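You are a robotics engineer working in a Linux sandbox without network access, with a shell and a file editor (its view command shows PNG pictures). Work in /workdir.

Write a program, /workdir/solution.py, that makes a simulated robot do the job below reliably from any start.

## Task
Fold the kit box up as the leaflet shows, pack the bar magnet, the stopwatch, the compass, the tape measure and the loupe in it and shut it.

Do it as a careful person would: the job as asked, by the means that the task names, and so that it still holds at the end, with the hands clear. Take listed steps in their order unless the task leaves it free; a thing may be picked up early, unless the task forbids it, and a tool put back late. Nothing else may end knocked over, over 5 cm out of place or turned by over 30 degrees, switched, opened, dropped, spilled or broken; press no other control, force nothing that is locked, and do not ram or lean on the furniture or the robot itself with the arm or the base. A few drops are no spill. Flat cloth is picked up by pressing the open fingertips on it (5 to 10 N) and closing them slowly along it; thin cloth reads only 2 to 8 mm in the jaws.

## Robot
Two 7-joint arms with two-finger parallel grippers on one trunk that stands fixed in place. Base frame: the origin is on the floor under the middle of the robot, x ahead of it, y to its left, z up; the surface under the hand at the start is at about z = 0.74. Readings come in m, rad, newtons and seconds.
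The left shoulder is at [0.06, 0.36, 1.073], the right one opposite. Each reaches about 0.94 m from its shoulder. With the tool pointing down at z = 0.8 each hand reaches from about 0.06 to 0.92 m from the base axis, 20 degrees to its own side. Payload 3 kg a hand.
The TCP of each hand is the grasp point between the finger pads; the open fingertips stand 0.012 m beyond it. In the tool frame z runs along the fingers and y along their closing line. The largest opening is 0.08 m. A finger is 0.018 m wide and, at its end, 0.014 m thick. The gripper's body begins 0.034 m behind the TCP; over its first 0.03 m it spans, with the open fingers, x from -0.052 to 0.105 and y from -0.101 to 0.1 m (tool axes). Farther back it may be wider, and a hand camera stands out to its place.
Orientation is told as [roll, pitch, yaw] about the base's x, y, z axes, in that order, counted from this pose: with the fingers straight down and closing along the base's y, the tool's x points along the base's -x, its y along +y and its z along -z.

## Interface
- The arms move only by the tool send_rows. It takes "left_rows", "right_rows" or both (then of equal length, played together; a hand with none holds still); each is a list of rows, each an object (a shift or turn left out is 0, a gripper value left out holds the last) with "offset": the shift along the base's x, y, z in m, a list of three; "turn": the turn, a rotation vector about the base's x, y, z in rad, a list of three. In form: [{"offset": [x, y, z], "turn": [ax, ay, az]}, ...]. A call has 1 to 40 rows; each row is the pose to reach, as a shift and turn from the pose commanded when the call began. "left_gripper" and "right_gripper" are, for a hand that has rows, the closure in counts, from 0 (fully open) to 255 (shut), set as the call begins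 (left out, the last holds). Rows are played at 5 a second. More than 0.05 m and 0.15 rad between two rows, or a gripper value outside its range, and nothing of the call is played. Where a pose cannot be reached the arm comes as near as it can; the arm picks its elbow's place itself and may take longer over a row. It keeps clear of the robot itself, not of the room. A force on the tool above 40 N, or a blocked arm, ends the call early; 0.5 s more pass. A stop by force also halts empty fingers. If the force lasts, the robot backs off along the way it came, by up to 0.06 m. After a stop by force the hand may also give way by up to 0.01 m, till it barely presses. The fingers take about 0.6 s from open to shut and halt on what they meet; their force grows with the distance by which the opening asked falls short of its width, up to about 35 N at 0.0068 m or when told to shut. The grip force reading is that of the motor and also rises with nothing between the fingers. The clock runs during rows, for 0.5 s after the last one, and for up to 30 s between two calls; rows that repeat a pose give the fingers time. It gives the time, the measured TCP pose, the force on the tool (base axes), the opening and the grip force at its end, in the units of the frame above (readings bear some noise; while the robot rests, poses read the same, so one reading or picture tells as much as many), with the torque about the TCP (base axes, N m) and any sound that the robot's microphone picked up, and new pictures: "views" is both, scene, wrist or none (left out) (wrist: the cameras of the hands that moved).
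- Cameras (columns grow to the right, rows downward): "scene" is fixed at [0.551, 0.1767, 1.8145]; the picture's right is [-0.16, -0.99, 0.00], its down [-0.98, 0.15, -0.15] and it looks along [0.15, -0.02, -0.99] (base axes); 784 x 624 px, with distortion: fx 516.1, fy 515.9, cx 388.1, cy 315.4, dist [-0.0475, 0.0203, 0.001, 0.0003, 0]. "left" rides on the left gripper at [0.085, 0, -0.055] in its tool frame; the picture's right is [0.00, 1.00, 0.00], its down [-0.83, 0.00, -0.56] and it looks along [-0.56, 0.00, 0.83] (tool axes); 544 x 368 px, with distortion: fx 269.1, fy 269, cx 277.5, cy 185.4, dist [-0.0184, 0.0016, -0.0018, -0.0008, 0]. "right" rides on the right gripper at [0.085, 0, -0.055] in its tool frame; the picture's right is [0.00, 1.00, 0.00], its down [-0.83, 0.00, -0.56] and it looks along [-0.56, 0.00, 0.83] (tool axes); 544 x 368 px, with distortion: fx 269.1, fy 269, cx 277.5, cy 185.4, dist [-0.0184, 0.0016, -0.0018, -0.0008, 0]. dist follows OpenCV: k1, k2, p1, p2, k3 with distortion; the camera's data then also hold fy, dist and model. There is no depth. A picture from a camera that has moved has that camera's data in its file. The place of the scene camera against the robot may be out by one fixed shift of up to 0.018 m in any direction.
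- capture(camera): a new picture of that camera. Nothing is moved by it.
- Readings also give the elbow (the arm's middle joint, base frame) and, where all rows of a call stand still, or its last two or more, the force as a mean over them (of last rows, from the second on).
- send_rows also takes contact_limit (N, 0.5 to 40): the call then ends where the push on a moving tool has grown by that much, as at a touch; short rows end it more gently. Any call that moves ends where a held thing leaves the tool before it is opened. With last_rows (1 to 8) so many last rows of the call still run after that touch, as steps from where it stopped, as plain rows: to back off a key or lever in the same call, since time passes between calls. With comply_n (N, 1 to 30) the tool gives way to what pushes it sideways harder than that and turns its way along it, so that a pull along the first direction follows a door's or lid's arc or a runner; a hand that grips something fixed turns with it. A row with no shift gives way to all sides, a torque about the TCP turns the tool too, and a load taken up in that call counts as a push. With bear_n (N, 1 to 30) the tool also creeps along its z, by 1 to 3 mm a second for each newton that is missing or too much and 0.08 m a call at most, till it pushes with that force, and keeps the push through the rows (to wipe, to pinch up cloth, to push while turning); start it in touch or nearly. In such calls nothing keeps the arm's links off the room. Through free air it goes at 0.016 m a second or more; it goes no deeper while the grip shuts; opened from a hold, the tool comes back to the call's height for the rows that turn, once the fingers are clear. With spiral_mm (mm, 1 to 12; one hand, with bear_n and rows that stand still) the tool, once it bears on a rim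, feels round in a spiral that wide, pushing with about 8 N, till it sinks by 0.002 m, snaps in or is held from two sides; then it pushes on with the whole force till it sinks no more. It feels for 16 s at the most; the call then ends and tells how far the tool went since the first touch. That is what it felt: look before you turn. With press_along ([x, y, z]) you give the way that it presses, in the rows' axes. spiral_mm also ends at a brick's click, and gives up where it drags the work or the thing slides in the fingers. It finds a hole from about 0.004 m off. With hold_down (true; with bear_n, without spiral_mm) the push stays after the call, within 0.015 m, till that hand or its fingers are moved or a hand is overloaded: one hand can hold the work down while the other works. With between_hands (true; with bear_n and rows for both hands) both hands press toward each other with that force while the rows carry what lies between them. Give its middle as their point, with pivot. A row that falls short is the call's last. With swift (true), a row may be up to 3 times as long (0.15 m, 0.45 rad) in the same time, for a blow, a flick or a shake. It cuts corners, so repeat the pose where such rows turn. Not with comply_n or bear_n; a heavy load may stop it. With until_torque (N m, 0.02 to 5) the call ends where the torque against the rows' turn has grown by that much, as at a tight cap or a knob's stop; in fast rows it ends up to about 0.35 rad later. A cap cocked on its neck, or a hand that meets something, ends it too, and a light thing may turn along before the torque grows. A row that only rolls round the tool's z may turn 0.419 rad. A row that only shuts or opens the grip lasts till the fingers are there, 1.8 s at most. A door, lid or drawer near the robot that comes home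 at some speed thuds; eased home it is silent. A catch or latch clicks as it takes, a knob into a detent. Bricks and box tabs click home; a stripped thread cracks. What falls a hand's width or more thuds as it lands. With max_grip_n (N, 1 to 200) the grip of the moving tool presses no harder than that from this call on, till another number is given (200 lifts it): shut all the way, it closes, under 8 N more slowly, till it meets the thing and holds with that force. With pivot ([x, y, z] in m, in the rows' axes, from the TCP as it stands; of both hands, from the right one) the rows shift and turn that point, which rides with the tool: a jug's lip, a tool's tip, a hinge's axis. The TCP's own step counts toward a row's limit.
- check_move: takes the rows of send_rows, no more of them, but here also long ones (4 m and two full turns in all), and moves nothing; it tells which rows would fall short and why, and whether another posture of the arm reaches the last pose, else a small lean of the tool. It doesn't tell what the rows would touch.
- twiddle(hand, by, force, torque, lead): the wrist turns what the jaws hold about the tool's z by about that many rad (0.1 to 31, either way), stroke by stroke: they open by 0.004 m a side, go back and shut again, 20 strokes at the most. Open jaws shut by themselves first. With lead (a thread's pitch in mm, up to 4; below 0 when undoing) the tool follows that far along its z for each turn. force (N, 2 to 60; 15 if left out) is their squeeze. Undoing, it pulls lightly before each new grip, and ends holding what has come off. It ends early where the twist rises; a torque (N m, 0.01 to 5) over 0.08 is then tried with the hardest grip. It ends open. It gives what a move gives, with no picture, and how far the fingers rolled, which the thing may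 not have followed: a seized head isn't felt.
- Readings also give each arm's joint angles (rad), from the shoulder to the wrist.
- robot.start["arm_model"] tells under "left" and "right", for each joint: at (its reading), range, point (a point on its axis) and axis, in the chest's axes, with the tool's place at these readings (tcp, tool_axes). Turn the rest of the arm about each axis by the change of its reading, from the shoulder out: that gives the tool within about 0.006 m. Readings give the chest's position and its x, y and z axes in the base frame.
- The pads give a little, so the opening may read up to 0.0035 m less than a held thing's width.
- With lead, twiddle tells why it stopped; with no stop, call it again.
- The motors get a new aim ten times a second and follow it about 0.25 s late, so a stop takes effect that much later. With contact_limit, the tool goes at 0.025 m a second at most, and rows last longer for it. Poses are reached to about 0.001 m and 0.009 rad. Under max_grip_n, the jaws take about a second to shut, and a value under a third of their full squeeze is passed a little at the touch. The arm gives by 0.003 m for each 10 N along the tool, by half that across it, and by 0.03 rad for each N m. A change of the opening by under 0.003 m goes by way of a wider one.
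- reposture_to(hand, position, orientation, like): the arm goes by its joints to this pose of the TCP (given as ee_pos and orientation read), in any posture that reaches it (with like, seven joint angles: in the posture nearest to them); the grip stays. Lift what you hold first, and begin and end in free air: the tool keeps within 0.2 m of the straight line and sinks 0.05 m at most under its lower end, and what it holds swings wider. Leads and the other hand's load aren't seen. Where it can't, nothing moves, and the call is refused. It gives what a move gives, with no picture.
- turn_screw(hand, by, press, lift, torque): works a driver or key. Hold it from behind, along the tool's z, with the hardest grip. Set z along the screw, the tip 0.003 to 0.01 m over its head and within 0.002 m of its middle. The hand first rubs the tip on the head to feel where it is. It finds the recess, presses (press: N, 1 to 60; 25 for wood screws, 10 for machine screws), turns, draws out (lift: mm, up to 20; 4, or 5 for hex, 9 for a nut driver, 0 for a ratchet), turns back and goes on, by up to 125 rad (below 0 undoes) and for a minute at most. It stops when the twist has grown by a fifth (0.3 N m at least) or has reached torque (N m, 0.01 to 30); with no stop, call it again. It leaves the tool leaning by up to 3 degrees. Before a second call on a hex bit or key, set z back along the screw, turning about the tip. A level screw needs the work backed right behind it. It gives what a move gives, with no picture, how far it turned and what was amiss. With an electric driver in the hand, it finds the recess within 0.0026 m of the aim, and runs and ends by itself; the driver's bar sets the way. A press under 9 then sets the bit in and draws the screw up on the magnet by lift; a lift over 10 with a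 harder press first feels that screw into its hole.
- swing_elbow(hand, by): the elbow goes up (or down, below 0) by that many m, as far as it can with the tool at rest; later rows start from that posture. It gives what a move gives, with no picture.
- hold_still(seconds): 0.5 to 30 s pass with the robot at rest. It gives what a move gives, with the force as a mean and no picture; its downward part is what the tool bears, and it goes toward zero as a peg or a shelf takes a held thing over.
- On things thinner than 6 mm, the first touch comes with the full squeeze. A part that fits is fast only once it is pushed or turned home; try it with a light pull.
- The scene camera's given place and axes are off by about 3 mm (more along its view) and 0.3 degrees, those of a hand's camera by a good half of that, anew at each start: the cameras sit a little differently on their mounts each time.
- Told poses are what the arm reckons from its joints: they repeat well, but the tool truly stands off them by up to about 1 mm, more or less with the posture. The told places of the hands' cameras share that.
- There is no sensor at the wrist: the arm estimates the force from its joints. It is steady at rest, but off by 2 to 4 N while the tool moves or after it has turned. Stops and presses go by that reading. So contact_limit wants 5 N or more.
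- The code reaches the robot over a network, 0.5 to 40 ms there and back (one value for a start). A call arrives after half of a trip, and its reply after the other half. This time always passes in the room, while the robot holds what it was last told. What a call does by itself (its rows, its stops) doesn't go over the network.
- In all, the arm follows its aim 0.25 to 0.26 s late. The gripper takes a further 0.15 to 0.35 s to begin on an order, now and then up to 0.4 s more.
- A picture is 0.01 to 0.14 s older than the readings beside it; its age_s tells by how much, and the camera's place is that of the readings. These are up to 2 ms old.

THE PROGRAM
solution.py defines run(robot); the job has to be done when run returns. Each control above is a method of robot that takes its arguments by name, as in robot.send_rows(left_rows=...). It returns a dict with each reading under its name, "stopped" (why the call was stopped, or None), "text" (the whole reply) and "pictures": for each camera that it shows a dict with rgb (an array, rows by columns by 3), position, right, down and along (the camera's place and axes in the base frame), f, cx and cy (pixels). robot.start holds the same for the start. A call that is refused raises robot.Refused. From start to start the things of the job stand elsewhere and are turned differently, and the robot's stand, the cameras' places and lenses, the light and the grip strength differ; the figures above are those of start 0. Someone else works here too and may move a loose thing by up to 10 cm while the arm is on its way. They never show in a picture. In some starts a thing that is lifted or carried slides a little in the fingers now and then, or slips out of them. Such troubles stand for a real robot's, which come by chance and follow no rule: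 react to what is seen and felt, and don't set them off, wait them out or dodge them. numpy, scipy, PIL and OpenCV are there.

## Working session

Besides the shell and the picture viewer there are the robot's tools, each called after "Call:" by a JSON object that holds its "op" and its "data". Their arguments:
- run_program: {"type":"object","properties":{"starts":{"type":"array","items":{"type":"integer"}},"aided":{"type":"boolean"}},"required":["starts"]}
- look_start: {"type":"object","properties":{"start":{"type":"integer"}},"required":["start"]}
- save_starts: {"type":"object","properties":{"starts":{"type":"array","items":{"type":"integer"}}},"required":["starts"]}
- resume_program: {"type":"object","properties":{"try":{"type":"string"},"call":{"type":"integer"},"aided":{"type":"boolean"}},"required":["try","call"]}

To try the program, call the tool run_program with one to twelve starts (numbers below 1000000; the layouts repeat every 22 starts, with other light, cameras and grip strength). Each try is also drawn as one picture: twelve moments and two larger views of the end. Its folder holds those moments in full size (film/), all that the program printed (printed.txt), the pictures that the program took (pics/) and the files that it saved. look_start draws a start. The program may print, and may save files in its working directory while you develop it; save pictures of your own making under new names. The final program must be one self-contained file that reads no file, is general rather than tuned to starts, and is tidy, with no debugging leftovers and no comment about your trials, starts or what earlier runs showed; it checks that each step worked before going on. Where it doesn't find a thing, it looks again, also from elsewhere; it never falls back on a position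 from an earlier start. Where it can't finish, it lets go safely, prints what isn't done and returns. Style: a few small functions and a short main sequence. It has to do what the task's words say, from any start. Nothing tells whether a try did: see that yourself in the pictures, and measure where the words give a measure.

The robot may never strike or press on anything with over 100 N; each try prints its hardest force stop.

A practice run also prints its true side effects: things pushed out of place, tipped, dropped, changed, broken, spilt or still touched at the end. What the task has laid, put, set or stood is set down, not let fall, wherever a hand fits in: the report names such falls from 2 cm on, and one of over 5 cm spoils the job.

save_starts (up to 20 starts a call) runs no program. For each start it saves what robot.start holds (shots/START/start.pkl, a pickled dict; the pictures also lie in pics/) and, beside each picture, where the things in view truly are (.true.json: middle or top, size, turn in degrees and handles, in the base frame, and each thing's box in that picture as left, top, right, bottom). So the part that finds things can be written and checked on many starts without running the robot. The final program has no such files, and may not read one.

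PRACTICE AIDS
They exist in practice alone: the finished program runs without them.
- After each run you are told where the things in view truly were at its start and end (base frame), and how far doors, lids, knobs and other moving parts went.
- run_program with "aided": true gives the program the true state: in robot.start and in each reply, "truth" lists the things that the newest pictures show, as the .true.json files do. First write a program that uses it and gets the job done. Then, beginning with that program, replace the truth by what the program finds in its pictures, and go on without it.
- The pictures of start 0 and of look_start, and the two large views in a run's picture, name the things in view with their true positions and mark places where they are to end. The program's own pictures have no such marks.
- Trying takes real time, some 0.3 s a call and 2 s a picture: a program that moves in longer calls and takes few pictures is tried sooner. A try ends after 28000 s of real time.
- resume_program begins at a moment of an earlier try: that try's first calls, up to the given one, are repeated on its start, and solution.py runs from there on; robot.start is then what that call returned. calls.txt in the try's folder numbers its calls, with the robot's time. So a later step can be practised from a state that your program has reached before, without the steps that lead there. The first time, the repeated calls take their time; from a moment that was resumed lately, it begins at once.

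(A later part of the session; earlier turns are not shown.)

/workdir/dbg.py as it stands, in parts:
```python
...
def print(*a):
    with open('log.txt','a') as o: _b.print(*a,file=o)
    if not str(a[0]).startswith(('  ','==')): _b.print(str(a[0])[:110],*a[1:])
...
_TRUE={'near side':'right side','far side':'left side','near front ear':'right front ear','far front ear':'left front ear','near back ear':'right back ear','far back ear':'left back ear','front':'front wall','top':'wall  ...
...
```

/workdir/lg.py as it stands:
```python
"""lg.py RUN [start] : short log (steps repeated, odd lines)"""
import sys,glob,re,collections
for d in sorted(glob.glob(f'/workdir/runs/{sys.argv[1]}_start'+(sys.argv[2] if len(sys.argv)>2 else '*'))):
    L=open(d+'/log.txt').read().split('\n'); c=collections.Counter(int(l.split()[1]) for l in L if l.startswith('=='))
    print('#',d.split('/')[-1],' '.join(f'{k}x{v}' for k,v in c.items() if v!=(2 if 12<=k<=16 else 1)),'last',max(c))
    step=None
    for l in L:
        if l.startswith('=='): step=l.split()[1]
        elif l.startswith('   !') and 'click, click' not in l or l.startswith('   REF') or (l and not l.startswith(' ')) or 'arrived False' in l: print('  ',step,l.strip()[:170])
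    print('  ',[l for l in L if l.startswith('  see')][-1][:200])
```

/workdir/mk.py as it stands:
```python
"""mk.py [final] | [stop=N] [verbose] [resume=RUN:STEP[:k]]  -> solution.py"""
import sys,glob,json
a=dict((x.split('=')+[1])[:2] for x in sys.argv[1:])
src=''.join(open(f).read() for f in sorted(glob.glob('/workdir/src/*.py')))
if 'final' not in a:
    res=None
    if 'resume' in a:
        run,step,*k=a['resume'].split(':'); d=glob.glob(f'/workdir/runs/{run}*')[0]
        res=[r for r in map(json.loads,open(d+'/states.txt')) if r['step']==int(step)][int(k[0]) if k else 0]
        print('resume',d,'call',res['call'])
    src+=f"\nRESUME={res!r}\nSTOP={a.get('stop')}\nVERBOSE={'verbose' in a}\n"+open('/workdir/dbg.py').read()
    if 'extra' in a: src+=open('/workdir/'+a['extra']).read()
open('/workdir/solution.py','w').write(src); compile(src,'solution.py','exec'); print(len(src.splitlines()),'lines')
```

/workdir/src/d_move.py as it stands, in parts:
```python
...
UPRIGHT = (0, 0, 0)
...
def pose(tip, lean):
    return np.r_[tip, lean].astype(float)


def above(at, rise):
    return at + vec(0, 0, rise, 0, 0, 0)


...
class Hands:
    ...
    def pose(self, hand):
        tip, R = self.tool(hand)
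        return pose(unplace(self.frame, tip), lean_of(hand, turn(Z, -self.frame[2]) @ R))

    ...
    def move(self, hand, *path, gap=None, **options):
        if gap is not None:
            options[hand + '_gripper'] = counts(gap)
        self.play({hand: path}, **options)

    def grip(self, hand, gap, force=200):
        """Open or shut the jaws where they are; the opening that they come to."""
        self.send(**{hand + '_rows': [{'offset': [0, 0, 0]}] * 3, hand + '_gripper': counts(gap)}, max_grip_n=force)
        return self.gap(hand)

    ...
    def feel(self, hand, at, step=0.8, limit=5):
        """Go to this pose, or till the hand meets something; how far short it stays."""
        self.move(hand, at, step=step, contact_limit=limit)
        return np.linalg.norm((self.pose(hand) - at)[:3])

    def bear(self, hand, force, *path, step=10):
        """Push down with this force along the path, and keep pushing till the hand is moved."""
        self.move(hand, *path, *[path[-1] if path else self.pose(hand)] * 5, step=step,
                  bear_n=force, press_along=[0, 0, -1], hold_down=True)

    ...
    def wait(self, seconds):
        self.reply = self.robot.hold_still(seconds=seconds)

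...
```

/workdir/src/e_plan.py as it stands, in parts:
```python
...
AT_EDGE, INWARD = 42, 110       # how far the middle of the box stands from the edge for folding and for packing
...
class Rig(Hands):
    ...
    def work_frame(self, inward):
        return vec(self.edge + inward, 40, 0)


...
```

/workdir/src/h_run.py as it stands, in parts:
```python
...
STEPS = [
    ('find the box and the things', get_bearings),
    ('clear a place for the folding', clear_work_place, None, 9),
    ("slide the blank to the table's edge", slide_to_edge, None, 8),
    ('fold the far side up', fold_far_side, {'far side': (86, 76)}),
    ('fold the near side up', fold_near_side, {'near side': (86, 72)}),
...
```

```bash
cd /workdir && python3 lg.py 043; sed -n '/== 17/,$p' runs/043_start117/log.txt | cut -c1-190 | head -70
```

```text
# 043_start114 2x3 11x2 12x3 13x3 14x3 last 18
   7 ! 173 send_rows ['stopped in row 2 (left hand): the held thing left the tool; the commanded pose is now the measured one']
   12 the bar magnet is no longer where it was
   14 ! 373 send_rows ['stopped in row 11 (left hand): the held thing left the tool; the commanded pose is now the measured one']
   14 stopped in row 11 (left hand): the held thing left the tool; the commanded pose is now the measured one
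   18 The box is folded, packed and shut.
   18 END t 933.0
     see 475 fit 0.99 box [629.5  44.5   0.4] err [-0.5  2.5  0.4] tilt 0 bac=90 lid=91 | true NS=89 NFE=90 FFE=90 NBE=89 fro=89 top=88 inn=91 bac=87 lid=88 NW=88 FW=88 fla=90
# 043_start115 2x2 11x2 15x3 last 18
   7 ! 163 send_rows ['stopped in row 3 (left hand): the held thing left the tool; the commanded pose is now the measured one']
   18 The box is folded, packed and shut.
   18 END t 876.7
     see 418 fit 0.99 box [627.6  43.8  -0.3] err [-0.4  0.8 -0.3] tilt 0 bac=91 lid=149 | true NS=89 NFE=90 FFE=90 NBE=90 fro=89 top=89 inn=90 bac=89 lid=91 NW=88 fla=89
# 043_start116 1x2 2x2 11x2 12x3 15x3 last 18
   7 ! 178 send_rows ['stopped in row 2 (left hand): the held thing left the tool; the commanded pose is now the measured one']
   12 ! 289 send_rows ['stopped in row 10 (left hand): the held thing left the tool; the commanded pose is now the measured one']
   12 stopped in row 10 (left hand): the held thing left the tool; the commanded pose is now the measured one
   18 The box is folded, packed and shut.
   18 END t 914.1
     see 449 fit 0.99 box [627.2  41.7  -0.4] err [-0.8 -0.3 -0.4] tilt 0 bac=88 lid=92 | true NS=89 NFE=90 FFE=90 NBE=90 fro=89 top=88 inn=91 bac=88 lid=91 NW=88 fla=88
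# 043_start117 2x2 11x2 13x3 18x3 last 18
   7 ! 163 send_rows ['stopped in row 3 (left hand): the held thing left the tool; the commanded pose is now the measured one']
   18 ! 418 send_rows ['stopped in row 7 (right hand): the force on the tool passed its limit at 51 N (the readings are from after the stop); the commanded pose is now the meas
   18 stopped in row 7 (right hand): the force on the tool passed its limit at 51 N (the readings are from after the stop); the commanded pose is now the measured one
   18 ! 438 send_rows ['stopped in row 6 (right hand): the force on the tool passed its limit at 47 N (the readings are from after the stop); the commanded pose is now the meas
   18 stopped in row 6 (right hand): the force on the tool passed its limit at 47 N (the readings are from after the stop); the commanded pose is now the measured one
   18 ! 447 send_rows ['the left forearm leant on something, up to 22 N', 'stopped in row 22 (left hand): the arm was blocked (forearm on something outside); the commanded pose
   18 ! elbow 447 [0.275, 0.4362, 1.307]
   18 stopped in row 22 (left hand): the arm was blocked (forearm on something outside); the commanded pose is now the measured one
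   18 ! 448 send_rows ['the left forearm leant on something, up to 38 N', 'hardest press of base, trunk or arm so far: 32 N', 'stopped in row 2 (left hand): the arm was blocked
   18 ! elbow 448 [0.274, 0.4361, 1.308]
   18 ! 449 send_rows ['the left forearm leant on something, up to 15 N', 'hardest press of base, trunk or arm so far: 32 N']
   18 ! elbow 449 [0.274, 0.4361, 1.308]
   18 ! 450 send_rows ['the left forearm leant on something, up to 32 N', 'hardest press of base, trunk or arm so far: 32 N', 'stopped in row 2 (left hand): the arm was blocked
   18 ! elbow 450 [0.273, 0.4358, 1.3091]
   18 ! 451 send_rows ['the left forearm leant on something, up to 13 N', 'hardest press of base, trunk or arm so far: 32 N']
   18 ! elbow 451 [0.273, 0.4358, 1.3091]
   18 ! 452 send_rows ['the left forearm leant on something, up to 35 N', 'hardest press of base, trunk or arm so far: 32 N', 'stopped in row 2 (left hand): the arm was blocked
   18 ! elbow 452 [0.2719, 0.436, 1.309]
   18 Could not shut the lid: stopped in row 2 (left hand): the arm was blocked; the commanded pose is now the measured one.
   18 Not done: shut the lid
   18 ! 453 send_rows ['the left forearm leant on something, up to 43 N', 'hardest press of base, trunk or arm so far: 35 N', 'stopped in row 2 (left hand): the arm was blocked
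   18 ! elbow 453 [0.272, 0.4358, 1.31]
   18 ! 454 send_rows ['the left forearm leant on something, up to 15 N', 'hardest press of base, trunk or arm so far: 35 N']
   18 ! elbow 454 [0.272, 0.4358, 1.31]
   18 ! 455 send_rows ['the left forearm leant on something, up to 37 N', 'hardest press of base, trunk or arm so far: 35 N', 'stopped in row 2 (left hand): the arm was blocked
   18 ! 456 send_rows ['hardest press of base, trunk or arm so far: 35 N']
   18 ! 457 send_rows ['hardest press of base, trunk or arm so far: 35 N']
   18 END t 914.2
     see 446 fit 0.99 box [628.   46.3   0.6] err [-0.   0.3 -0.4] tilt 0 bac=58 lid=2 | true NFE=90 FFE=90 fro=89 top=88 inn=91 lid=19 NW=84 FW=77 fla=78
== 17 stand the lid up (call 391, t=777)
     392 l [598.5 195.  253.4] F[ 1.3  4.7 -3.7] g80.1 | r [ 599.3 -195.6  254.6] F[-4.4  0.8 -5.9] g79.8
  see 395 fit 0.98 box [632.8  42.3   2.3] err [-0.2  0.3 -0.7] tilt 0 bac=3 | true NS=89 NFE=90 FFE=90 NBE=90 fro=89 top=89 inn=90 lid=-1 NW=84 FW=83 fla=78
     396 l [718.8  76.  112.1] F[ 0.9 -0.1 -0.7] g45.8
     397 l [717.7  76.8  43. ] F[ 1.   2.1 -0.1] g45.8
     398 l [717.4  76.6  42.6] F[ 1.   1.1 -0.3] g2.4
     399 l [648.3  70.2  42.9] F[ 1.4  1.4 -0.1] g2.4
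     400 r [ 454.  -287.2   48.6] F[ 0.  -0.3 -1.9] g79.8
     401 r [ 453.5 -261.2  -10.2] F[ 0.4  0.7 -1.4] g79.8
     402 r [454.1 -54.6 202.7] F[-0.6  0.1 -0.8] g79.8
     404 r [ 452.9 -225.4  150.1] F[ 1.5  0.3 -2.3] g79.8
     405 r [ 453.  -225.4  210.4] F[ 0.3  0.8 -2.6] g79.8
     406 l [715.7  70.7  42.4] F[-1.1 -0.1 -0.5] g2.4
     407 l [715.7  70.7  42.4] F[-0.4  0.3 -1.1] g39.5
     408 l [715.7  70.7 131.6] F[ 1.1  0.6 -1. ] g39.5
     409 l [599.5 195.2 254.4] F[ 1.1  5.7 -2.1] g79.4 | r [ 599.5 -194.8  253.4] F[-5.6 -0.7 -4.4] g79.8
  see 412 fit 0.98 box [629.4  40.6  -0.2] err [-0.6  0.6 -0.2] tilt 0 bac=32 | true NFE=90 FFE=90 fro=89 top=89 inn=90 bac=33 NW=84 FW=83 fla=78
== 18 shut the lid (call 412, t=823)
     413 l [629.5 154.9  51.4] F[ 1.6  0.9 -0.5] g79.4 | r [ 628.3 -289.8   56.1] F[-4.7  0.9 -6.7] g79.8
     414 l [630.  138.   51.9] F[ 1.4  2.1 -0.6] g79.4
     415 r [628.7 -95.3 165.2] F[-3.2 -0.5 -4.8] g79.8
     416 r [629.5 -23.6 123.1] F[-3.7 -0.1 -3.6] g79.8
     417 l [629.7 184.8 114.5] F[ 0.9  0.6 -2.6] g79.4
   ! 418 send_rows ['stopped in row 7 (right hand): the force on the tool passed its limit at 51 N (the readings are from after the stop); the commanded pose is now the measured one']
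     418 r [630.9 -14.2 113.2] F[-3.7  0.4 -4.3] g79.8
stopped in row 7 (right hand): the force on the tool passed its limit at 51 N (the readings are from after the stop); the commanded pose is now the measured one
     419 l [630.1 195.4 135. ] F[ 2.2  2.6 -1.3] g79.4
     420 r [ 631.4 -196.6  134.6] F[-4.8  1.1 -4.7] g79.8
     421 l [629.9 197.7 139. ] F[ 2.5  0.5 -1.7] g79.4
     422 r [ 631.3 -197.3  138.9] F[-3.7  0.6 -5.3] g79.8
     423 l [599.1 194.8 254.1] F[-0.4  5.1 -3.4] g79.4 | r [ 599.3 -194.9  253.4] F[-4.5  0.2 -5.8] g79.8
  see 426 fit 0.98 box [628.   49.3   1.7] err [1.  1.3 0.7] tilt 0 bac=9 lid=62 | true NFE=90 FFE=90 fro=89 top=89 inn=91 bac=45 lid=18 NW=84 FW=80 fla=78
== 18 shut the lid (call 426, t=853)
     427 l [713.7  81.8 112.4] F[ 0.9  1.3 -1.3] g45.5
     428 l [713.9  81.7  43. ] F[ 0.9  1.8 -1. ] g45.5
     429 l [713.8  82.1  42.3] F[-0.4  2.6 -1.3] g2.4
     430 l [716.   71.9  42.4] F[ 0.3  2.  -0.3] g2.4
     431 l [716.   71.4  42.4] F[ 0.   1.  -1.1] g39.5
     432 l [715.8  71.4 132.2] F[0.2 0.5 0.1] g39.5
     433 l [629.8 154.1  52. ] F[ 2.   1.1 -0.2] g39.5 | r [ 629.3 -290.8   55.5] F[-4.9  1.2 -6. ] g79.8
     434 l [629.8 137.5  51.6] F[1.5 2.8 0.5] g39.5
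     435 r [629.4 -95.  165.8] F[-6.5  0.2 -4.5] g79.8
     436 r [629.2 -24.4 123.3] F[-4.5  0.2 -3.8] g79.8
     437 l [628.9 184.1 114.6] F[ 1.4  2.9 -1.1] g39.5
   ! 438 send_rows ['stopped in row 6 (right hand): the force on the tool passed its limit at 47 N (the readings are from after the stop); the commanded pose is now the measured one']
     438 r [632.2 -17.9 113.4] F[-5.5  0.7 -2.1] g79.8
stopped in row 6 (right hand): the force on the tool passed its limit at 47 N (the readings are from after the stop); the commanded pose is now the measured one
     439 l [629.1 195.9 135.6] F[ 2.   2.3 -2.1] g39.5
     440 r [ 632.  -197.4  134.6] F[-3.8  1.9 -5.5] g79.8
     441 l [629.4 196.9 138.7] F[ 2.6  1.5 -2.2] g39.5
     442 r [ 631.6 -196.5  138.4] F[-4.5  0.2 -6.2] g79.8
     443 l [599.2 194.9 254.7] F[ 1.4  5.7 -2.5] g79.4 | r [ 600.1 -195.1  254.4] F[-5.7  0.3 -5.3] g79.8
  see 446 fit 0.99 box [628.   46.3   0.6] err [-0.   0.3 -0.4] tilt 0 bac=58 lid=2 | true NFE=90 FFE=90 fro=89 top=88 inn=91 lid=19 NW=84 FW=77 fla=78
== 18 shut the lid (call 446, t=894)
   ! 447 send_rows ['the left forearm leant on something, up to 22 N', 'stopped in row 22 (left hand): the arm was blocked (forearm on something outside); the commanded pose is now the measu
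   ! elbow 447 [0.275, 0.4362, 1.307]
     447 l [626.1 184.4 137.1] F[ 0.8  1.5 -2. ] g79.4 | r [ 630.6 -282.8  205.2] F[-4.7  0.  -5.5] g79.8
stopped in row 22 (left hand): the arm was blocked (forearm on something outside); the commanded pose is now the measured one
   ! 448 send_rows ['the left forearm leant on something, up to 38 N', 'hardest press of base, trunk or arm so far: 32 N', 'stopped in row 2 (left hand): the arm was blocked; the commanded p
   ! elbow 448 [0.274, 0.4361, 1.308]
     448 l [624.5 183.6 138.2] F[ 1.3  1.  -1.7] g79.4
   ! 449 send_rows ['the left forearm leant on something, up to 15 N', 'hardest press of base, trunk or arm so far: 32 N']
   ! elbow 449 [0.274, 0.4361, 1.308]
     449 r [ 630.1 -196.6  205.8] F[-2.7  0.  -5.5] g79.8
   ! 450 send_rows ['the left forearm leant on something, up to 32 N', 'hardest press of base, trunk or arm so far: 32 N', 'stopped in row 2 (left hand): the arm was blocked; the commanded p
   ! elbow 450 [0.273, 0.4358, 1.3091]
     450 l [623.1 182.7 139.7] F[ 1.9  0.5 -1.6] g79.4
   ! 451 send_rows ['the left forearm leant on something, up to 13 N', 'hardest press of base, trunk or arm so far: 32 N']
   ! elbow 451 [0.273, 0.4358, 1.3091]
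     451 r [ 630.  -196.6  205.8] F[-2.7  0.3 -5.5] g79.8
```

View /workdir/runs/043_start114/film.png

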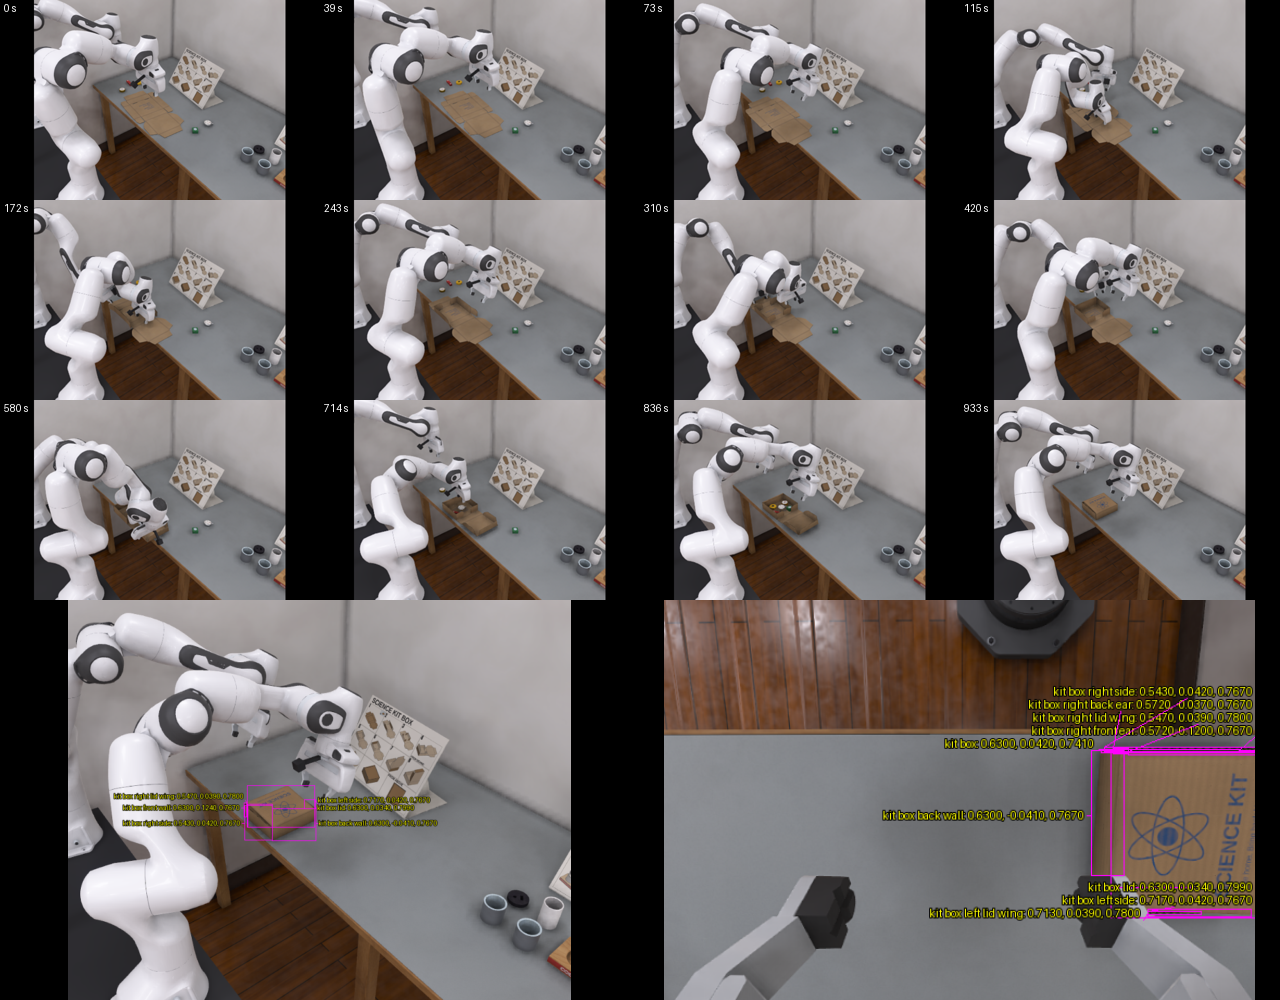

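```bash
cd /workdir && sed -n '/== 11/,$p' runs/043_start114/log.txt | grep -v '^     ' | cut -c1-220; sed -n '/== 18/,$p' runs/043_start114/log.txt | grep '^     ' | cut -c1-150;  sed -n '/== 18/,$p' runs/043_start116/log.txt | grep '^     ' | cut -c1-150 | sed -n '3,14p'; ls runs/043_start114/pics | tail -12; cat sheet.py
```

```text
== 11 set the box wholly on the table (call 279, t=587)
  see 289 fit 0.99 box [628.3  40.    0.2] err [-0.7  3.   0.2] tilt 0 bac=2 | true NFE=90 FFE=90 fro=89 top=89 inn=90 NW=83 FW=85 fla=80
== 11 set the box wholly on the table (call 289, t=606)
  see 293 fit 0.99 box [628.3  40.    0.4] err [-0.7  3.   0.4] tilt 0 bac=2 | true NFE=90 FFE=90 fro=89 top=89 inn=90 NW=83 FW=85 fla=80
== 12 pack the bar magnet (call 293, t=609)
  see 297 fit 0.98 box [630.3  39.2   0.2] err [1.3 2.2 0.2] tilt 0  | true 
  things 297 bar (753,369) e-2,0 stop(868,-349) e-6,5 comp(657,316) e-0,2 tape(820,328) e2,2 loup(760,-349) e0,2
  things 301 bar (753,303) e2,1
the bar magnet is no longer where it was
== 12 pack the bar magnet (call 305, t=626)
  see 309 fit 0.98 box [630.3  39.1   0.3] err [1.3 2.1 0.3] tilt 0  | true 
  things 309 bar (750,304) e-1,2 stop(869,-349) e-5,5 comp(657,316) e0,2 tape(816,327) e-2,1 loup(761,-349) e1,2
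  things 313 bar (753,302) e2,0
  carry 316 bar magnet left [753.6 302.6   5.3 -92.3   0.3  -0. ] gap 18.0 -> [582.5   2.9  12.  -58.7   0.    0. ] box [-48. -36.]
   arrived True [582.6   3.3  11.7 -58.6  -0.3  -0.2] gap 18.0
== 12 pack the bar magnet (call 321, t=656)
  see 325 fit 0.98 box [630.5  39.4   0.2] err [1.5 2.4 0.2] tilt 0  | true 
  things 325 bar (584,3) e1,0 stop(868,-349) e-6,5 comp(657,316) e-0,2 tape(818,328) e0,2 loup(760,-349) e0,2
== 13 pack the stopwatch (call 325, t=660)
  see 329 fit 0.98 box [630.2  39.5   0.3] err [1.2 2.5 0.3] tilt 0  | true 
  things 329 bar (584,3) e1,0 stop(868,-349) e-6,5 comp(657,316) e-0,2 tape(817,328) e-1,2 loup(761,-349) e1,2
  things 333 stop(870,-350) e-4,4
  carry 336 stopwatch right [ 869.8 -349.4    8.4  -37.7  -11.2  -14.1] gap 47.8 -> [ 819.5 -410.     8.9  -37.7  -11.2  -14.1] box [ 187.2 -450.3]
   arrived True [ 820.1 -409.8    9.5  -37.7  -11.2  -14.1] gap 47.8
== 13 pack the stopwatch (call 341, t=684)
  see 345 fit 0.98 box [630.   39.3   0.2] err [1.  2.3 0.2] tilt 0  | true 
  things 345 bar (583,4) e0,1 stop(820,-409) e-5,5 comp(657,316) e0,2 tape(816,328) e-2,2 loup(761,-350) e1,1
  things 349 stop(821,-410) e-4,4
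  carry 352 stopwatch right [ 821.  -410.4    5.   -38.9    0.1    0.1] gap 48.3 -> [636.   34.3  12.   -7.8   0.    0. ] box [ 6. -5.]
   arrived True [635.8  34.6  12.   -7.6   0.    0. ] gap 48.3
== 13 pack the stopwatch (call 357, t=714)
  see 361 fit 0.98 box [630.3  39.1   0.1] err [1.3 2.1 0.1] tilt 0  | true 
  things 361 bar (584,3) e1,0 stop(636,37) e-5,3 comp(657,315) e0,1 tape(818,328) e0,2 loup(759,-349) e-1,2
== 14 pack the compass (call 361, t=718)
  see 365 fit 0.98 box [629.6  38.9   0.3] err [0.6 1.9 0.3] tilt 0  | true 
  things 365 bar (584,4) e1,1 stop(636,38) e-5,4 comp(657,315) e-0,1 tape(816,327) e-2,1 loup(760,-349) e-0,2
  things 369 comp(659,316) e2,2
  carry 372 compass left [658.8 315.5   4.8 -51.    0.1   0.1] gap 43.5 -> [683.5  62.2  12.    7.3   0.    0. ] box [54. 23.]
   ! 373 send_rows ['stopped in row 11 (left hand): the held thing left the tool; the commanded pose is now the measured one']
stopped in row 11 (left hand): the held thing left the tool; the commanded pose is now the measured one
== 14 pack the compass (call 375, t=738)
  see 379 fit 0.98 box [629.9  39.4   0.2] err [0.9 2.4 0.2] tilt 0  | true 
  things 379 bar (584,4) e1,1 stop(636,38) e-5,4 comp(682,283) e-0,2 tape(819,328) e1,2 loup(760,-349) e-0,2
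  things 383 comp(683,283) e1,2
  carry 386 compass left [682.7 283.1   5.6 -50.7   0.2  -0.2] gap 43.5 -> [683.8  62.6  12.    7.2   0.    0. ] box [54. 23.]
   arrived True [684.   62.7  12.5   7.   -0.2   0.4] gap 43.0
== 14 pack the compass (call 391, t=764)
  see 395 fit 0.98 box [631.2  44.4   1.9] err [ 0.2  2.4 -0.1] tilt 0  | true 
  things 395 bar (585,7) e0,1 stop(637,42) e-5,3 comp(685,68) e0,2 tape(816,328) e-2,2 loup(760,-349) e-0,2
== 15 pack the tape measure (call 395, t=767)
  see 399 fit 0.98 box [630.8  44.7   1.9] err [-0.2  2.7 -0.1] tilt 0  | true 
  things 399 bar (586,7) e1,1 stop(637,42) e-5,3 comp(686,68) e1,2 tape(819,327) e1,1 loup(761,-349) e1,2
  things 403 tape(820,327) e2,1
  carry 406 tape measure left [820.4 327.5   4.5 -52.2   0.    0. ] gap 46.2 -> [596.6  80.5  12.  -71.1   0.    0. ] box [-33.  37.]
   arrived True [596.8  80.7  11.9 -71.    0.1  -0. ] gap 46.2
== 15 pack the tape measure (call 411, t=796)
  see 415 fit 0.98 box [630.6  44.7   2.2] err [0.6 2.7 0.2] tilt 0  | true 
  things 415 bar (585,7) e1,1 stop(637,42) e-5,3 comp(685,69) e-0,3 tape(596,81) e0,1 loup(761,-349) e1,2
== 16 pack the loupe (call 415, t=801)
  see 419 fit 0.98 box [630.6  44.7   2.2] err [0.6 2.7 0.2] tilt 0  | true 
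  things 419 bar (585,8) e1,2 stop(636,42) e-6,3 comp(685,69) e-0,3 tape(596,81) e0,1 loup(760,-349) e0,2
  things 423 loup(759,-349) e-1,2
  carry 426 loupe right [ 759.4 -348.6    5.1   51.9    0.1   -0.1] gap 33.5 -> [673.5  -4.8  12.   93.2   0.    0. ] box [ 41. -51.]
   arrived True [673.8  -4.1  12.   93.4  -0.2  -0.3] gap 33.5
== 16 pack the loupe (call 431, t=828)
  see 435 fit 0.98 box [634.6  43.9   2.4] err [0.6 1.9 0.4] tilt 0  | true 
  things 435 bar (588,6) e1,1 stop(639,42) e-6,4 comp(688,68) e-0,2 tape(599,80) e-0,1 loup(678,-4) e1,2
== 17 stand the lid up (call 435, t=833)
  see 439 fit 0.99 box [633.2  44.9   2.2] err [-0.8  2.9  0.2] tilt 0 bac=2 | true NS=89 NFE=90 FFE=90 NBE=92 fro=89 top=89 inn=90 NW=83 FW=85 fla=80
  see 456 fit 0.98 box [627.9  41.5  -0.3] err [-1.1  3.5 -0.3] tilt 0 bac=32 | true NFE=90 FFE=90 fro=89 top=89 inn=90 NW=83 FW=85 fla=80
== 18 shut the lid (call 456, t=880)
  see 475 fit 0.99 box [629.5  44.5   0.4] err [-0.5  2.5  0.4] tilt 0 bac=90 lid=91 | true NS=89 NFE=90 FFE=90 NBE=89 fro=89 top=88 inn=91 bac=87 lid=88 NW=88 FW=88 fla=90
The box is folded, packed and shut.
END t 933.0
     457 l [628.3 155.5  51.9] F[-2.5  0.1  0.7] g79.5 | r [ 625.8 -289.8   55.7] F[-0.2 -1.1  2.6] g79.5
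     458 l [628.4 139.5  50.6] F[-1.2  0.7  0.8] g79.5
     459 r [626.8 -93.  165.9] F[-0.4 -0.3  0.8] g79.5
     460 r [627.8 -23.9 122.9] F[-0.1  0.   4.4] g79.8
     461 l [628.8 185.4 115.2] F[-2.6  0.1  0.3] g79.5
     462 r [627.3 -14.4  79.4] F[0.  0.3 3.8] g79.8
     463 l [628.5 138.8 112.6] F[-1.5  0.9  1.1] g79.5
     464 l [628.  113.7 102.4] F[-0.9  2.7  0.9] g79.8
     465 l [628.2 119.2  74.1] F[-2.2  2.8  1.1] g79.5 | r [628.2 -14.5  63.1] F[ 0.3 -2.   5.9] g80.0
     466 l [628.7 123.2  74.9] F[-1.5  1.8  0.3] g79.5 | r [627.7 -15.   59.1] F[ 1.4 -1.3  7.1] g80.0
     467 l [628.2 185.4  94.7] F[-1.7  0.4  1. ] g79.5
     468 r [627.6 -14.2  43.8] F[-1.3 -1.4  5.1] g79.8
     470 r [626.9 -73.8 163.5] F[-0.1 -0.2  1.6] g79.5
     472 l [598.9 195.1 254.1] F[-0.4  1.6  0. ] g79.5 | r [ 599.  -195.   254.1] F[-0.9  2.2  2.4] g79.5
     433 r [626.3 -93.7 165.5] F[-1.  -2.6 -1.6] g79.6
     434 r [626.3 -24.  123.2] F[-0.6 -1.9  1.2] g79.6
     435 l [628.5 185.9 114.6] F[-0.7  1.9  0.2] g79.6
     436 r [626.2 -15.1  79.5] F[-0.3 -0.4  1.1] g79.8
     437 l [628.1 136.9 112.4] F[0.  3.8 0.1] g79.6
     438 l [628.  112.9 102.6] F[-0.4  4.   1.1] g79.5
     439 l [628.3 118.8  74.3] F[ 0.5  4.1 -0.1] g79.6 | r [627.4 -15.9  63.6] F[-1.7 -4.2  3.7] g80.0
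     440 l [628.2 122.8  74.5] F[0.3 4.5 0.3] g79.6 | r [627.1 -15.3  58. ] F[ 0.8 -3.9  2.7] g80.0
     441 l [628.1 184.2  95.2] F[-0.2  2.7  0.5] g79.6
     442 r [626.2 -14.9  44.1] F[-1.7 -0.7  3.1] g80.0
     444 r [625.7 -74.5 163.5] F[-0.9 -0.7 -2.1] g79.6
     446 l [599.4 195.4 253.3] F[ 3.6 -0.4 -0.8] g79.6 | r [ 598.8 -194.5  253.6] F[ 0.  -0.8 -0.3] g79.6
490_left.json
490_left.png
491_right.json
491_right.png
508_left.json
508_left.png
509_right.json
509_right.png
528_left.json
528_left.png
529_right.json
529_right.png
import sys,glob,cv2,numpy as np
"""sheet.py run pattern1 pattern2 ... -> tmp/s.png ; pattern may end with @x0,y0,x1,y1"""
run=glob.glob(f'/workdir/runs/{sys.argv[1]}*')[0]
ims=[]
for p in sys.argv[2:]:
    crop=None
    if '@' in p: p,c=p.split('@'); crop=[int(v) for v in c.split(',')]
    for f in sorted(glob.glob(f'{run}/pics/{p}*.png')+glob.glob(f'{run}/film/{p}*.png')):
        im=cv2.imread(f)
        if crop: im=im[crop[1]:crop[3],crop[0]:crop[2]]
        s=min(480/im.shape[1],340/im.shape[0]); im=cv2.resize(im,None,fx=s,fy=s,interpolation=cv2.INTER_CUBIC if s>1 else cv2.INTER_AREA)
        c=np.zeros((340,480,3),np.uint8); c[:im.shape[0],:im.shape[1]]=im
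        cv2.putText(c,f.split('/')[-1][:-4],(4,16),0,0.55,(0,255,255),2); ims.append(c)
n=min(3,len(ims)) if len(ims)!=4 else 2
while len(ims)%n: ims.append(ims[0]*0)
cv2.imwrite('/workdir/tmp/s.png',np.vstack([np.hstack(ims[i:i+n]) for i in range(0,len(ims),n)]))
```

```bash
cd /workdir && ls runs/043_start117; head -c 600 runs/043_start117/calls.txt; for s in 114 115 116 117; do echo "# $s"; sed -n '/== 3 /,/== 11/p' runs/043_start$s/log.txt | grep -E '^  (see|T)|click' | cut -c1-200 | sed 's/box \[[^]]*\] err/err/'; done
```

```text
calls.txt
film
film.png
log.txt
pics
printed.txt
solution.py
states.txt
1 0.9 s reposture_to
2 2.2 s reposture_to
3 3.1 s send_rows
4 4.1 s hold_still
5 4.2 s capture
6 4.2 s capture
7 6.4 s send_rows
8 7.4 s hold_still
9 7.4 s capture
10 12.1 s send_rows
11 13.6 s send_rows
12 14.6 s hold_still
13 14.6 s capture
14 19.1 s send_rows
15 21.2 s send_rows
16 22.2 s hold_still
17 22.2 s capture
18 26.8 s send_rows
19 28.4 s send_rows
20 29.4 s hold_still
21 29.4 s capture
22 34.0 s send_rows
23 35.0 s hold_still
24 35.0 s capture
25 35.1 s capture
26 36.0 s send_rows
27 37.0 s hold_still
28 37.1 s capture
29 37.1 s capture
30 38.6 s send_rows
31 39.6 s hold_still
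32 3# 114
  see 86 fit 0.97 err [ 1.3  2.4 -0.6] tilt 0 FS=86 | true FFE=-13 FBE=-13
  see 100 fit 0.97 err [ 1.2  3.  -0.2] tilt 0 NS=100 | true NFE=-14 FFE=-13 FBE=-13
  see 126 fit 0.98 err [ 1.4  2.2 -0.4] tilt 0 NFE=90 FFE=90 | true NFE=90 FFE=91 FBE=-13
  see 152 fit 0.98 err [ 2.3  2.8 -0.3] tilt 0 NBE=90 FBE=96 | true FS=82 NFE=90 FFE=91
  T rolled 172 box [563.  44.  -1.] 0 NS=89.2 FS=89.2 NFE=89.4 FFE=89.4 NBE=91.7 FBE=91.3 fro=87.6 top=88.3 inn=50.2 F [0.4 0.  2.7] gap 40.3 [39.8 68.7 21.4]
   ! 205 send_rows ['heard: click, click']
  see 213 fit 0.99 err [-0.4  3.4  0.2] tilt 0 fro=91 FS=89 NS=101 | true NFE=90 FFE=90 FBE=90 fro=89 top=89 inn=90
  see 236 fit 0.99 err [0.2 2.5 0.3] tilt 0 bac=0 | true NFE=90 FFE=90 FBE=90 fro=89 top=89 inn=90 fla=1
  see 255 fit 0.99 err [-0.6  2.5  0.4] tilt 0 FW=80 | true FS=90 NFE=90 FFE=90 fro=89 top=89 inn=90 FW=85 fla=1
  see 279 fit 0.99 err [0.1 3.1 0.1] tilt 0 NW=99 fla=76 | true NFE=90 FFE=90 fro=89 top=89 inn=90 NW=83 FW=85 fla=80
# 115
  see 75 fit 0.97 err [ 1.3  1.  -0.6] tilt 0 FS=88 | true FFE=-13 FBE=-13
  see 89 fit 0.97 err [ 1.3  0.5 -0.9] tilt 0 NS=99 | true NFE=-18 FFE=-13 FBE=-13
  see 115 fit 0.97 err [ 2.9  0.6 -0.9] tilt 0 NFE=90 FFE=93 | true NFE=91 FFE=91 FBE=-12
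  see 141 fit 0.98 err [ 1.7  0.8 -0.7] tilt 0 NBE=90 FBE=98 | true FS=82 NFE=91 FFE=91
  T rolled 161 box [564.  45.  -1.] 0 NS=89.3 FS=89.1 NFE=89.7 FFE=89.6 NBE=91.1 FBE=91.4 fro=87.9 top=90.2 inn=48.3 F [-1.5 -0.1  5.7] gap 40.3 [39.9 68.5 20.9]
   ! 172 send_rows ['heard: click, click']
  see 180 fit 0.99 err [0.4 0.6 0. ] tilt 0 fro=94 FS=90 NS=100 | true NFE=90 FFE=90 FBE=91 fro=89 top=90 inn=89
  see 203 fit 0.99 err [ 0.1  0.7 -0.6] tilt 0 bac=1 | true NFE=90 FFE=90 FBE=91 fro=89 top=90 inn=89 fla=1
  see 222 fit 0.99 err [ 0.4  0.2 -0.7] tilt 0 FW=83 | true FS=89 NFE=90 FFE=90 fro=89 top=90 inn=89 FW=87 fla=1
  see 246 fit 0.99 err [0.3 0.6 0.2] tilt 0 NW=99 fla=76 | true NFE=90 FFE=90 fro=89 top=90 inn=89 NW=83 FW=87 fla=79
# 116
  see 91 fit 0.98 err [0.4 0.2 0.2] tilt 0 FS=83 | true FFE=-12 FBE=-12
  see 105 fit 0.98 err [ 1.   1.3 -0.5] tilt 0 NS=99 | true NFE=-12 FFE=-12 FBE=-12
  see 131 fit 0.98 err [ 1.4 -0.1 -0.6] tilt 0 NFE=92 FFE=93 | true NFE=92 FFE=93 FBE=-12
  see 157 fit 0.99 err [ 1.7  1.  -0.6] tilt 0 NBE=90 FBE=88 | true FS=83 NFE=91 FFE=93
  T rolled 177 box [563.  45.  -1.] 0 NS=89.1 FS=89.1 NFE=89.6 FFE=89.6 NBE=91.1 FBE=90.7 fro=88.0 top=90.0 inn=49.2 F [ 2.1 -0.7  1.3] gap 40.4 [39.9 69.2 20.1]
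   ! 189 send_rows ['heard: click, click']
  see 197 fit 0.99 err [ 1.   0.6 -0. ] tilt 0 fro=93 FS=88 NS=100 | true NFE=90 FFE=90 FBE=90 fro=89 top=89 inn=90
  see 220 fit 0.99 err [ 1.1  0.6 -0.1] tilt 0 bac=2 | true NFE=90 FFE=90 FBE=90 fro=89 top=89 inn=90 fla=1
  see 239 fit 1.00 err [ 0.5  0.  -0.4] tilt 0 FW=81 | true FS=90 NFE=90 FFE=90 fro=89 top=89 inn=90 FW=85 fla=1
  see 263 fit 0.99 err [ 0.5 -0.2  0.6] tilt 0 NW=100 fla=75 | true NFE=90 FFE=90 fro=89 top=89 inn=90 NW=83 FW=85 fla=78
# 117
  see 75 fit 0.98 err [ 1.   0.8 -0. ] tilt 0 FS=85 | true FFE=-12 FBE=-12
  see 89 fit 0.98 err [1.  0.9 0.3] tilt 0 NS=99 | true NFE=-13 FFE=-12 FBE=-12
  see 115 fit 0.98 err [ 2.4  0.1 -0.1] tilt 0 NFE=90 FFE=90 | true NFE=92 FFE=91 FBE=-12
  see 141 fit 0.98 err [2.4 0.6 0.2] tilt 0 NBE=93 FBE=95 | true FS=83 NFE=92 FFE=90
  T rolled 161 box [562.  45.  -1.] 0 NS=89.8 FS=89.8 NFE=89.5 FFE=89.5 NBE=91.2 FBE=92.7 fro=88.1 top=95.2 inn=42.1 F [-0.7 -1.5  1.6] gap 40.3 [39.6 68.3 21. ]
   ! 187 send_rows ['heard: click, click']
  see 195 fit 0.99 err [1.7 0.6 0.2] tilt 0 fro=91 FS=89 NS=100 | true NFE=90 FFE=90 FBE=92 fro=89 top=89 inn=90
  see 218 fit 0.99 err [0.8 0.5 0.1] tilt 0 bac=0 | true NFE=90 FFE=90 FBE=92 fro=89 top=89 inn=90 fla=1
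  see 237 fit 0.99 err [-0.  -0.3  0.4] tilt 0 FW=79 | true FS=90 NFE=90 FFE=90 fro=89 top=89 inn=90 FW=83 fla=1
  see 261 fit 0.99 err [ 1.1  0.2 -0.1] tilt 0 NW=99 fla=76 | true NFE=90 FFE=90 fro=89 top=89 inn=90 NW=84 FW=83 fla=78
```

```bash
cd /workdir && for s in 114 117 115; do echo "# $s"; sed -n '/T rolled/,/== 8/p' runs/043_start$s/log.txt | grep -v see | cut -c1-100 | sed 's/^ *//' ; done
```

```text
# 114
T rolled 172 box [563.  44.  -1.] 0 NS=89.2 FS=89.2 NFE=89.4 FFE=89.4 NBE=91.7 FBE=91.3 fro=87.6 t
! 173 send_rows ['stopped in row 2 (left hand): the held thing left the tool; the commanded pose 
173 l [601.3 108.3  33.1] F[0.3 0.  0.6] g27.8
174 l [601.9 111.2  30.5] F[-0.2 -1.5  1.3] g27.5
175 l [601.9 111.9  31.3] F[-2.3  0.   5.8] g9.0
176 l [601.8 112.1  31.7] F[-0.5  0.2  1. ] g13.8
177 l [602.1 112.1  31.3] F[-0.8  0.5 -0.3] g13.5
178 l [602.9 111.8  26.3] F[-2.2  2.5  8.5] g13.5
179 l [603.4 111.4  21.6] F[-6.   3.4 25.2] g13.2
180 l [603.6 111.3  21.5] F[-5.3  2.6 24.2] g28.3
181 l [602.4 111.4  21.8] F[ 3.5 -1.1 10.1] g28.3
182 l [601.6 112.4  21.9] F[ 0.5  1.  10.7] g9.0
183 l [601.2 112.2  22. ] F[-0.3 -0.3 -0.1] g12.7
184 l [600.7 112.7  22.1] F[0.9 0.4 0.2] g12.7
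185 l [600.4 112.6  21.9] F[-0.8  2.8 12.4] g12.7
186 l [600.9 112.3  21.8] F[-4.7  3.8 22.9] g13.0
187 l [601.1 112.2  21.5] F[-3.6  3.3 21.8] g28.0
188 l [600.7 112.4  21.7] F[-2.2  2.6 15.4] g28.0
189 l [601.1 112.6  21.8] F[-0.9  3.6 14.6] g9.0
190 l [600.9 112.9  22.2] F[-0.3  0.4  1.7] g13.0
191 l [600.4 113.3  22.3] F[ 0.4 -0.3  0.4] g12.7
192 l [600.4 113.3  22.1] F[-3.3  1.3 12.6] g12.7
193 l [601.  113.2  21.8] F[-6.9  5.5 26. ] g12.7
194 l [601.4 112.7  21.7] F[-6.8  5.  25.1] g27.8
195 l [601.3 113.   21.8] F[-3.4  3.1 18.9] g27.8
196 l [601.5 113.5  21.7] F[-3.5  3.6 20.1] g10.7
197 l [601.9 113.5  22. ] F[-0.6  0.   2.5] g11.5
198 l [600.7 113.4  22.3] F[-0.1  0.2  3.3] g12.0
199 l [601.1 113.1  22.2] F[-1.8  0.  12.1] g12.0
200 l [602.1 112.5  21.6] F[-6.2  1.8 24.6] g12.0
201 l [602.4 112.4  21.5] F[-6.3  2.1 24. ] g28.0
202 l [602.1 112.5  21.7] F[-0.2  1.4 15.1] g28.0
203 l [601.9 113.4  21.7] F[-0.7  3.3 15.9] g10.0
204 l [601.8 113.2  21.8] F[-0.1 -0.6  0.5] g12.0
! 205 send_rows ['heard: click, click']
205 l [601.  114.3  20.8] F[-1.6 -0.2  2.4] g12.0
206 l [601.9 114.3  20.8] F[-2.3 -0.1 10.5] g12.0
207 l [602.5 113.4  19.7] F[-6.7  0.4 24. ] g12.0
208 l [602.8 113.4  19.6] F[-6.8  0.3 24.2] g40.0
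209 l [600.4 116.5  97.1] F[ 0.1  1.4 -0.7] g40.0
210 l [599.6 194.5 254.7] F[-0.1  1.3  0.2] g80.0 | r [ 598.8 -195.7  254.7] F[-2.6 -0.7 -1.9] 
== 8 crease the back wall (call 213, t=415)
# 117
T rolled 161 box [562.  45.  -1.] 0 NS=89.8 FS=89.8 NFE=89.5 FFE=89.5 NBE=91.2 FBE=92.7 fro=88.1 t
162 l [600.3 109.3  32.4] F[-1.4 -1.2  1. ] g29.0
! 163 send_rows ['stopped in row 3 (left hand): the held thing left the tool; the commanded pose 
163 l [602.1 112.3  30.7] F[-0.3  0.9 -0.2] g28.0
164 l [602.6 111.9  32.3] F[1.5 2.1 2.9] g8.8
165 l [602.4 111.8  32.9] F[ 1.3  1.3 -0.8] g13.6
166 l [602.5 111.5  32.1] F[ 0.8 -0.3  0.9] g13.3
167 l [602.9 111.3  31.7] F[-2.5  2.5 13.4] g13.3
168 l [603.9 111.4  21.2] F[-4.2  1.4 22.2] g12.9
169 l [604.  111.4  21.1] F[-3.9  0.9 22.1] g28.0
170 l [601.3 112.3  21.2] F[ 2.7 -1.1  4.8] g28.0
171 l [600.8 112.5  21.5] F[ 1.6 -0.7  3.7] g9.1
172 l [600.4 112.7  21.9] F[0.9 0.4 0.7] g14.0
173 l [599.9 112.9  21.9] F[ 0.1 -0.2  0.6] g13.6
174 l [600.6 113.   21.3] F[-3.3  0.7 10.9] g13.6
175 l [601.  112.9  21. ] F[-7.8  4.6 24.3] g13.6
176 l [601.6 112.7  20.8] F[-9.9  5.8 28.8] g27.6
177 l [601.4 112.7  21. ] F[-0.5  2.  12.4] g27.6
178 l [601.4 112.5  21.2] F[-0.4  0.7 12.7] g9.1
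179 l [600.7 112.7  21.4] F[-1.1 -1.1  0.2] g11.9
180 l [599.8 112.4  21.4] F[0.4 0.8 1. ] g11.9
181 l [600.1 112.5  21.1] F[-0.7  0.2 11.9] g11.9
182 l [600.7 111.9  21. ] F[-7.   2.2 25.7] g11.9
183 l [600.9 111.7  21. ] F[-6.4  3.  24.9] g28.0
184 l [600.6 112.2  21.2] F[-3.  -0.8 18.2] g28.0
185 l [601.2 112.2  21.2] F[-2.3 -1.1 17.7] g9.1
186 l [601.1 112.3  21.1] F[ 1.  -0.2 -0.6] g11.9
! 187 send_rows ['heard: click, click']
187 l [601.1 112.2  20.6] F[ 0.  -0.5 -0.1] g11.9
188 l [602.3 111.3  20.1] F[-2.9  0.5 11.5] g11.9
189 l [602.7 110.6  19.1] F[-8.1  2.  24.2] g12.3
190 l [603.  110.3  19.1] F[-8.7  2.5 25.4] g40.3
191 l [600.8 112.6  96.2] F[ 1.2  0.4 -0.6] g40.3
192 l [599.1 194.6 254.1] F[ 1.2 -0.1 -0.7] g80.1 | r [ 598.3 -195.3  254.6] F[ 0.3 -1.  -0.5] 
== 8 crease the back wall (call 195, t=397)
# 115
T rolled 161 box [564.  45.  -1.] 0 NS=89.3 FS=89.1 NFE=89.7 FFE=89.6 NBE=91.1 FBE=91.4 fro=87.9 t
162 l [600.3 108.8  32.3] F[-0.3 -1.   1.1] g28.5
! 163 send_rows ['stopped in row 3 (left hand): the held thing left the tool; the commanded pose 
163 l [601.1 110.9  31.4] F[0.7 2.9 2.1] g27.8
164 l [601.5 110.3  32.7] F[-0.7  0.4  2.7] g18.6
165 l [601.3 110.6  31.9] F[-2.1  0.7  5. ] g28.2
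166 l [601.2 111.7  28.4] F[0.4 0.5 2.5] g28.2
167 l [601.2 111.4  28.9] F[1.2 2.1 0.6] g16.6
168 l [601.4 110.9  28.9] F[1.9 0.5 0.5] g28.8
169 l [601.  112.6  24.8] F[-0.4  0.8  3.9] g28.2
170 l [600.7 112.7  25.3] F[-1.3  1.1  3.7] g9.0
171 l [600.4 112.9  24.2] F[-2.2  1.2  0.9] g12.2
! 172 send_rows ['heard: click, click']
172 l [601.3 112.4  20.5] F[ 1.4 -0.7 -0.1] g12.2
173 l [601.9 111.5  20.4] F[ 0.6  2.3 12.6] g12.5
174 l [602.3 111.4  19.4] F[-6.2  2.2 26.2] g12.8
175 l [602.3 110.7  19.3] F[-6.6  1.5 26.4] g39.7
176 l [600.9 112.8  96.3] F[ 0.5 -1.4 -1.8] g39.7
177 l [599.  194.7 254.4] F[ 3.1 -1.2 -0.7] g79.7 | r [ 598.8 -195.   254.4] F[ 0.4 -1.3  1.2] 
== 8 crease the back wall (call 180, t=381)
```

```bash
cd /workdir && cat > tmp/x4.py <<'EOF'

def T(rig,tag=''):
    o=rig.robot.capture(camera='scene'); T=rig.robot.T
    tr={n:T['kit box '+m]['now'] for n,m in _TRUE.items() if 'kit box '+m in T and 'now' in T['kit box '+m]}
    if 'inner' not in tr:
        o=rig.robot.capture(camera='right'); tr={n:T['kit box '+m]['now'] for n,m in _TRUE.items() if 'kit box '+m in T and 'now' in T['kit box '+m]}
    f,t,i=np.radians(np.cumsum([tr.get(k,np.nan) for k in ('front','top','inner')]))
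    y=81.5+51*np.cos(f)+6.9*np.cos(t)+51*np.cos(i); z=1.5+51*np.sin(f)+6.9*np.sin(t)+51*np.sin(i)
    print('  T',tag,f"fro {tr.get('front')} top {tr.get('top')} inn {tr.get('inner')} tab y {y:.1f} z {z:.1f}",'Fz',rig.reply['left_wrist_force'][2],f"gap {rig.gap('left'):.1f} grip {rig.reply['left_gripper_force']} z {rig.pose('left')[2]:.1f}", rig.clicks)
def fold_front(rig):
    rig.box=rig.frame=rig.work_frame(AT_EDGE)
    for z in (17,15,13,13):
        rig.grip('left', 28)
        rig.feel('left', pose((40, 72, z), UPRIGHT), step=2, limit=15)
        g=rig.grip('left', 0); T(rig,'pinch')
        if g<11: break
    rig.wait(4); T(rig,'waited')
    for gap in (10.5,9.5,11.5):
        rig.grip('left', gap); T(rig,f'gap {gap}')
        for force in (8, 16, 25):
            rig.bear('left', force); T(rig,force)
            if rig.clicks: return
        rig.move('left', above(rig.pose('left'), 3)); T(rig,'up')
STEPS[7]=('x',fold_front,None,1)
EOF
python3 mk.py stop=8 resume=043_start117:7 extra=tmp/x4.py
```

```text
resume /workdir/runs/043_start117 call 141
1229 lines
```

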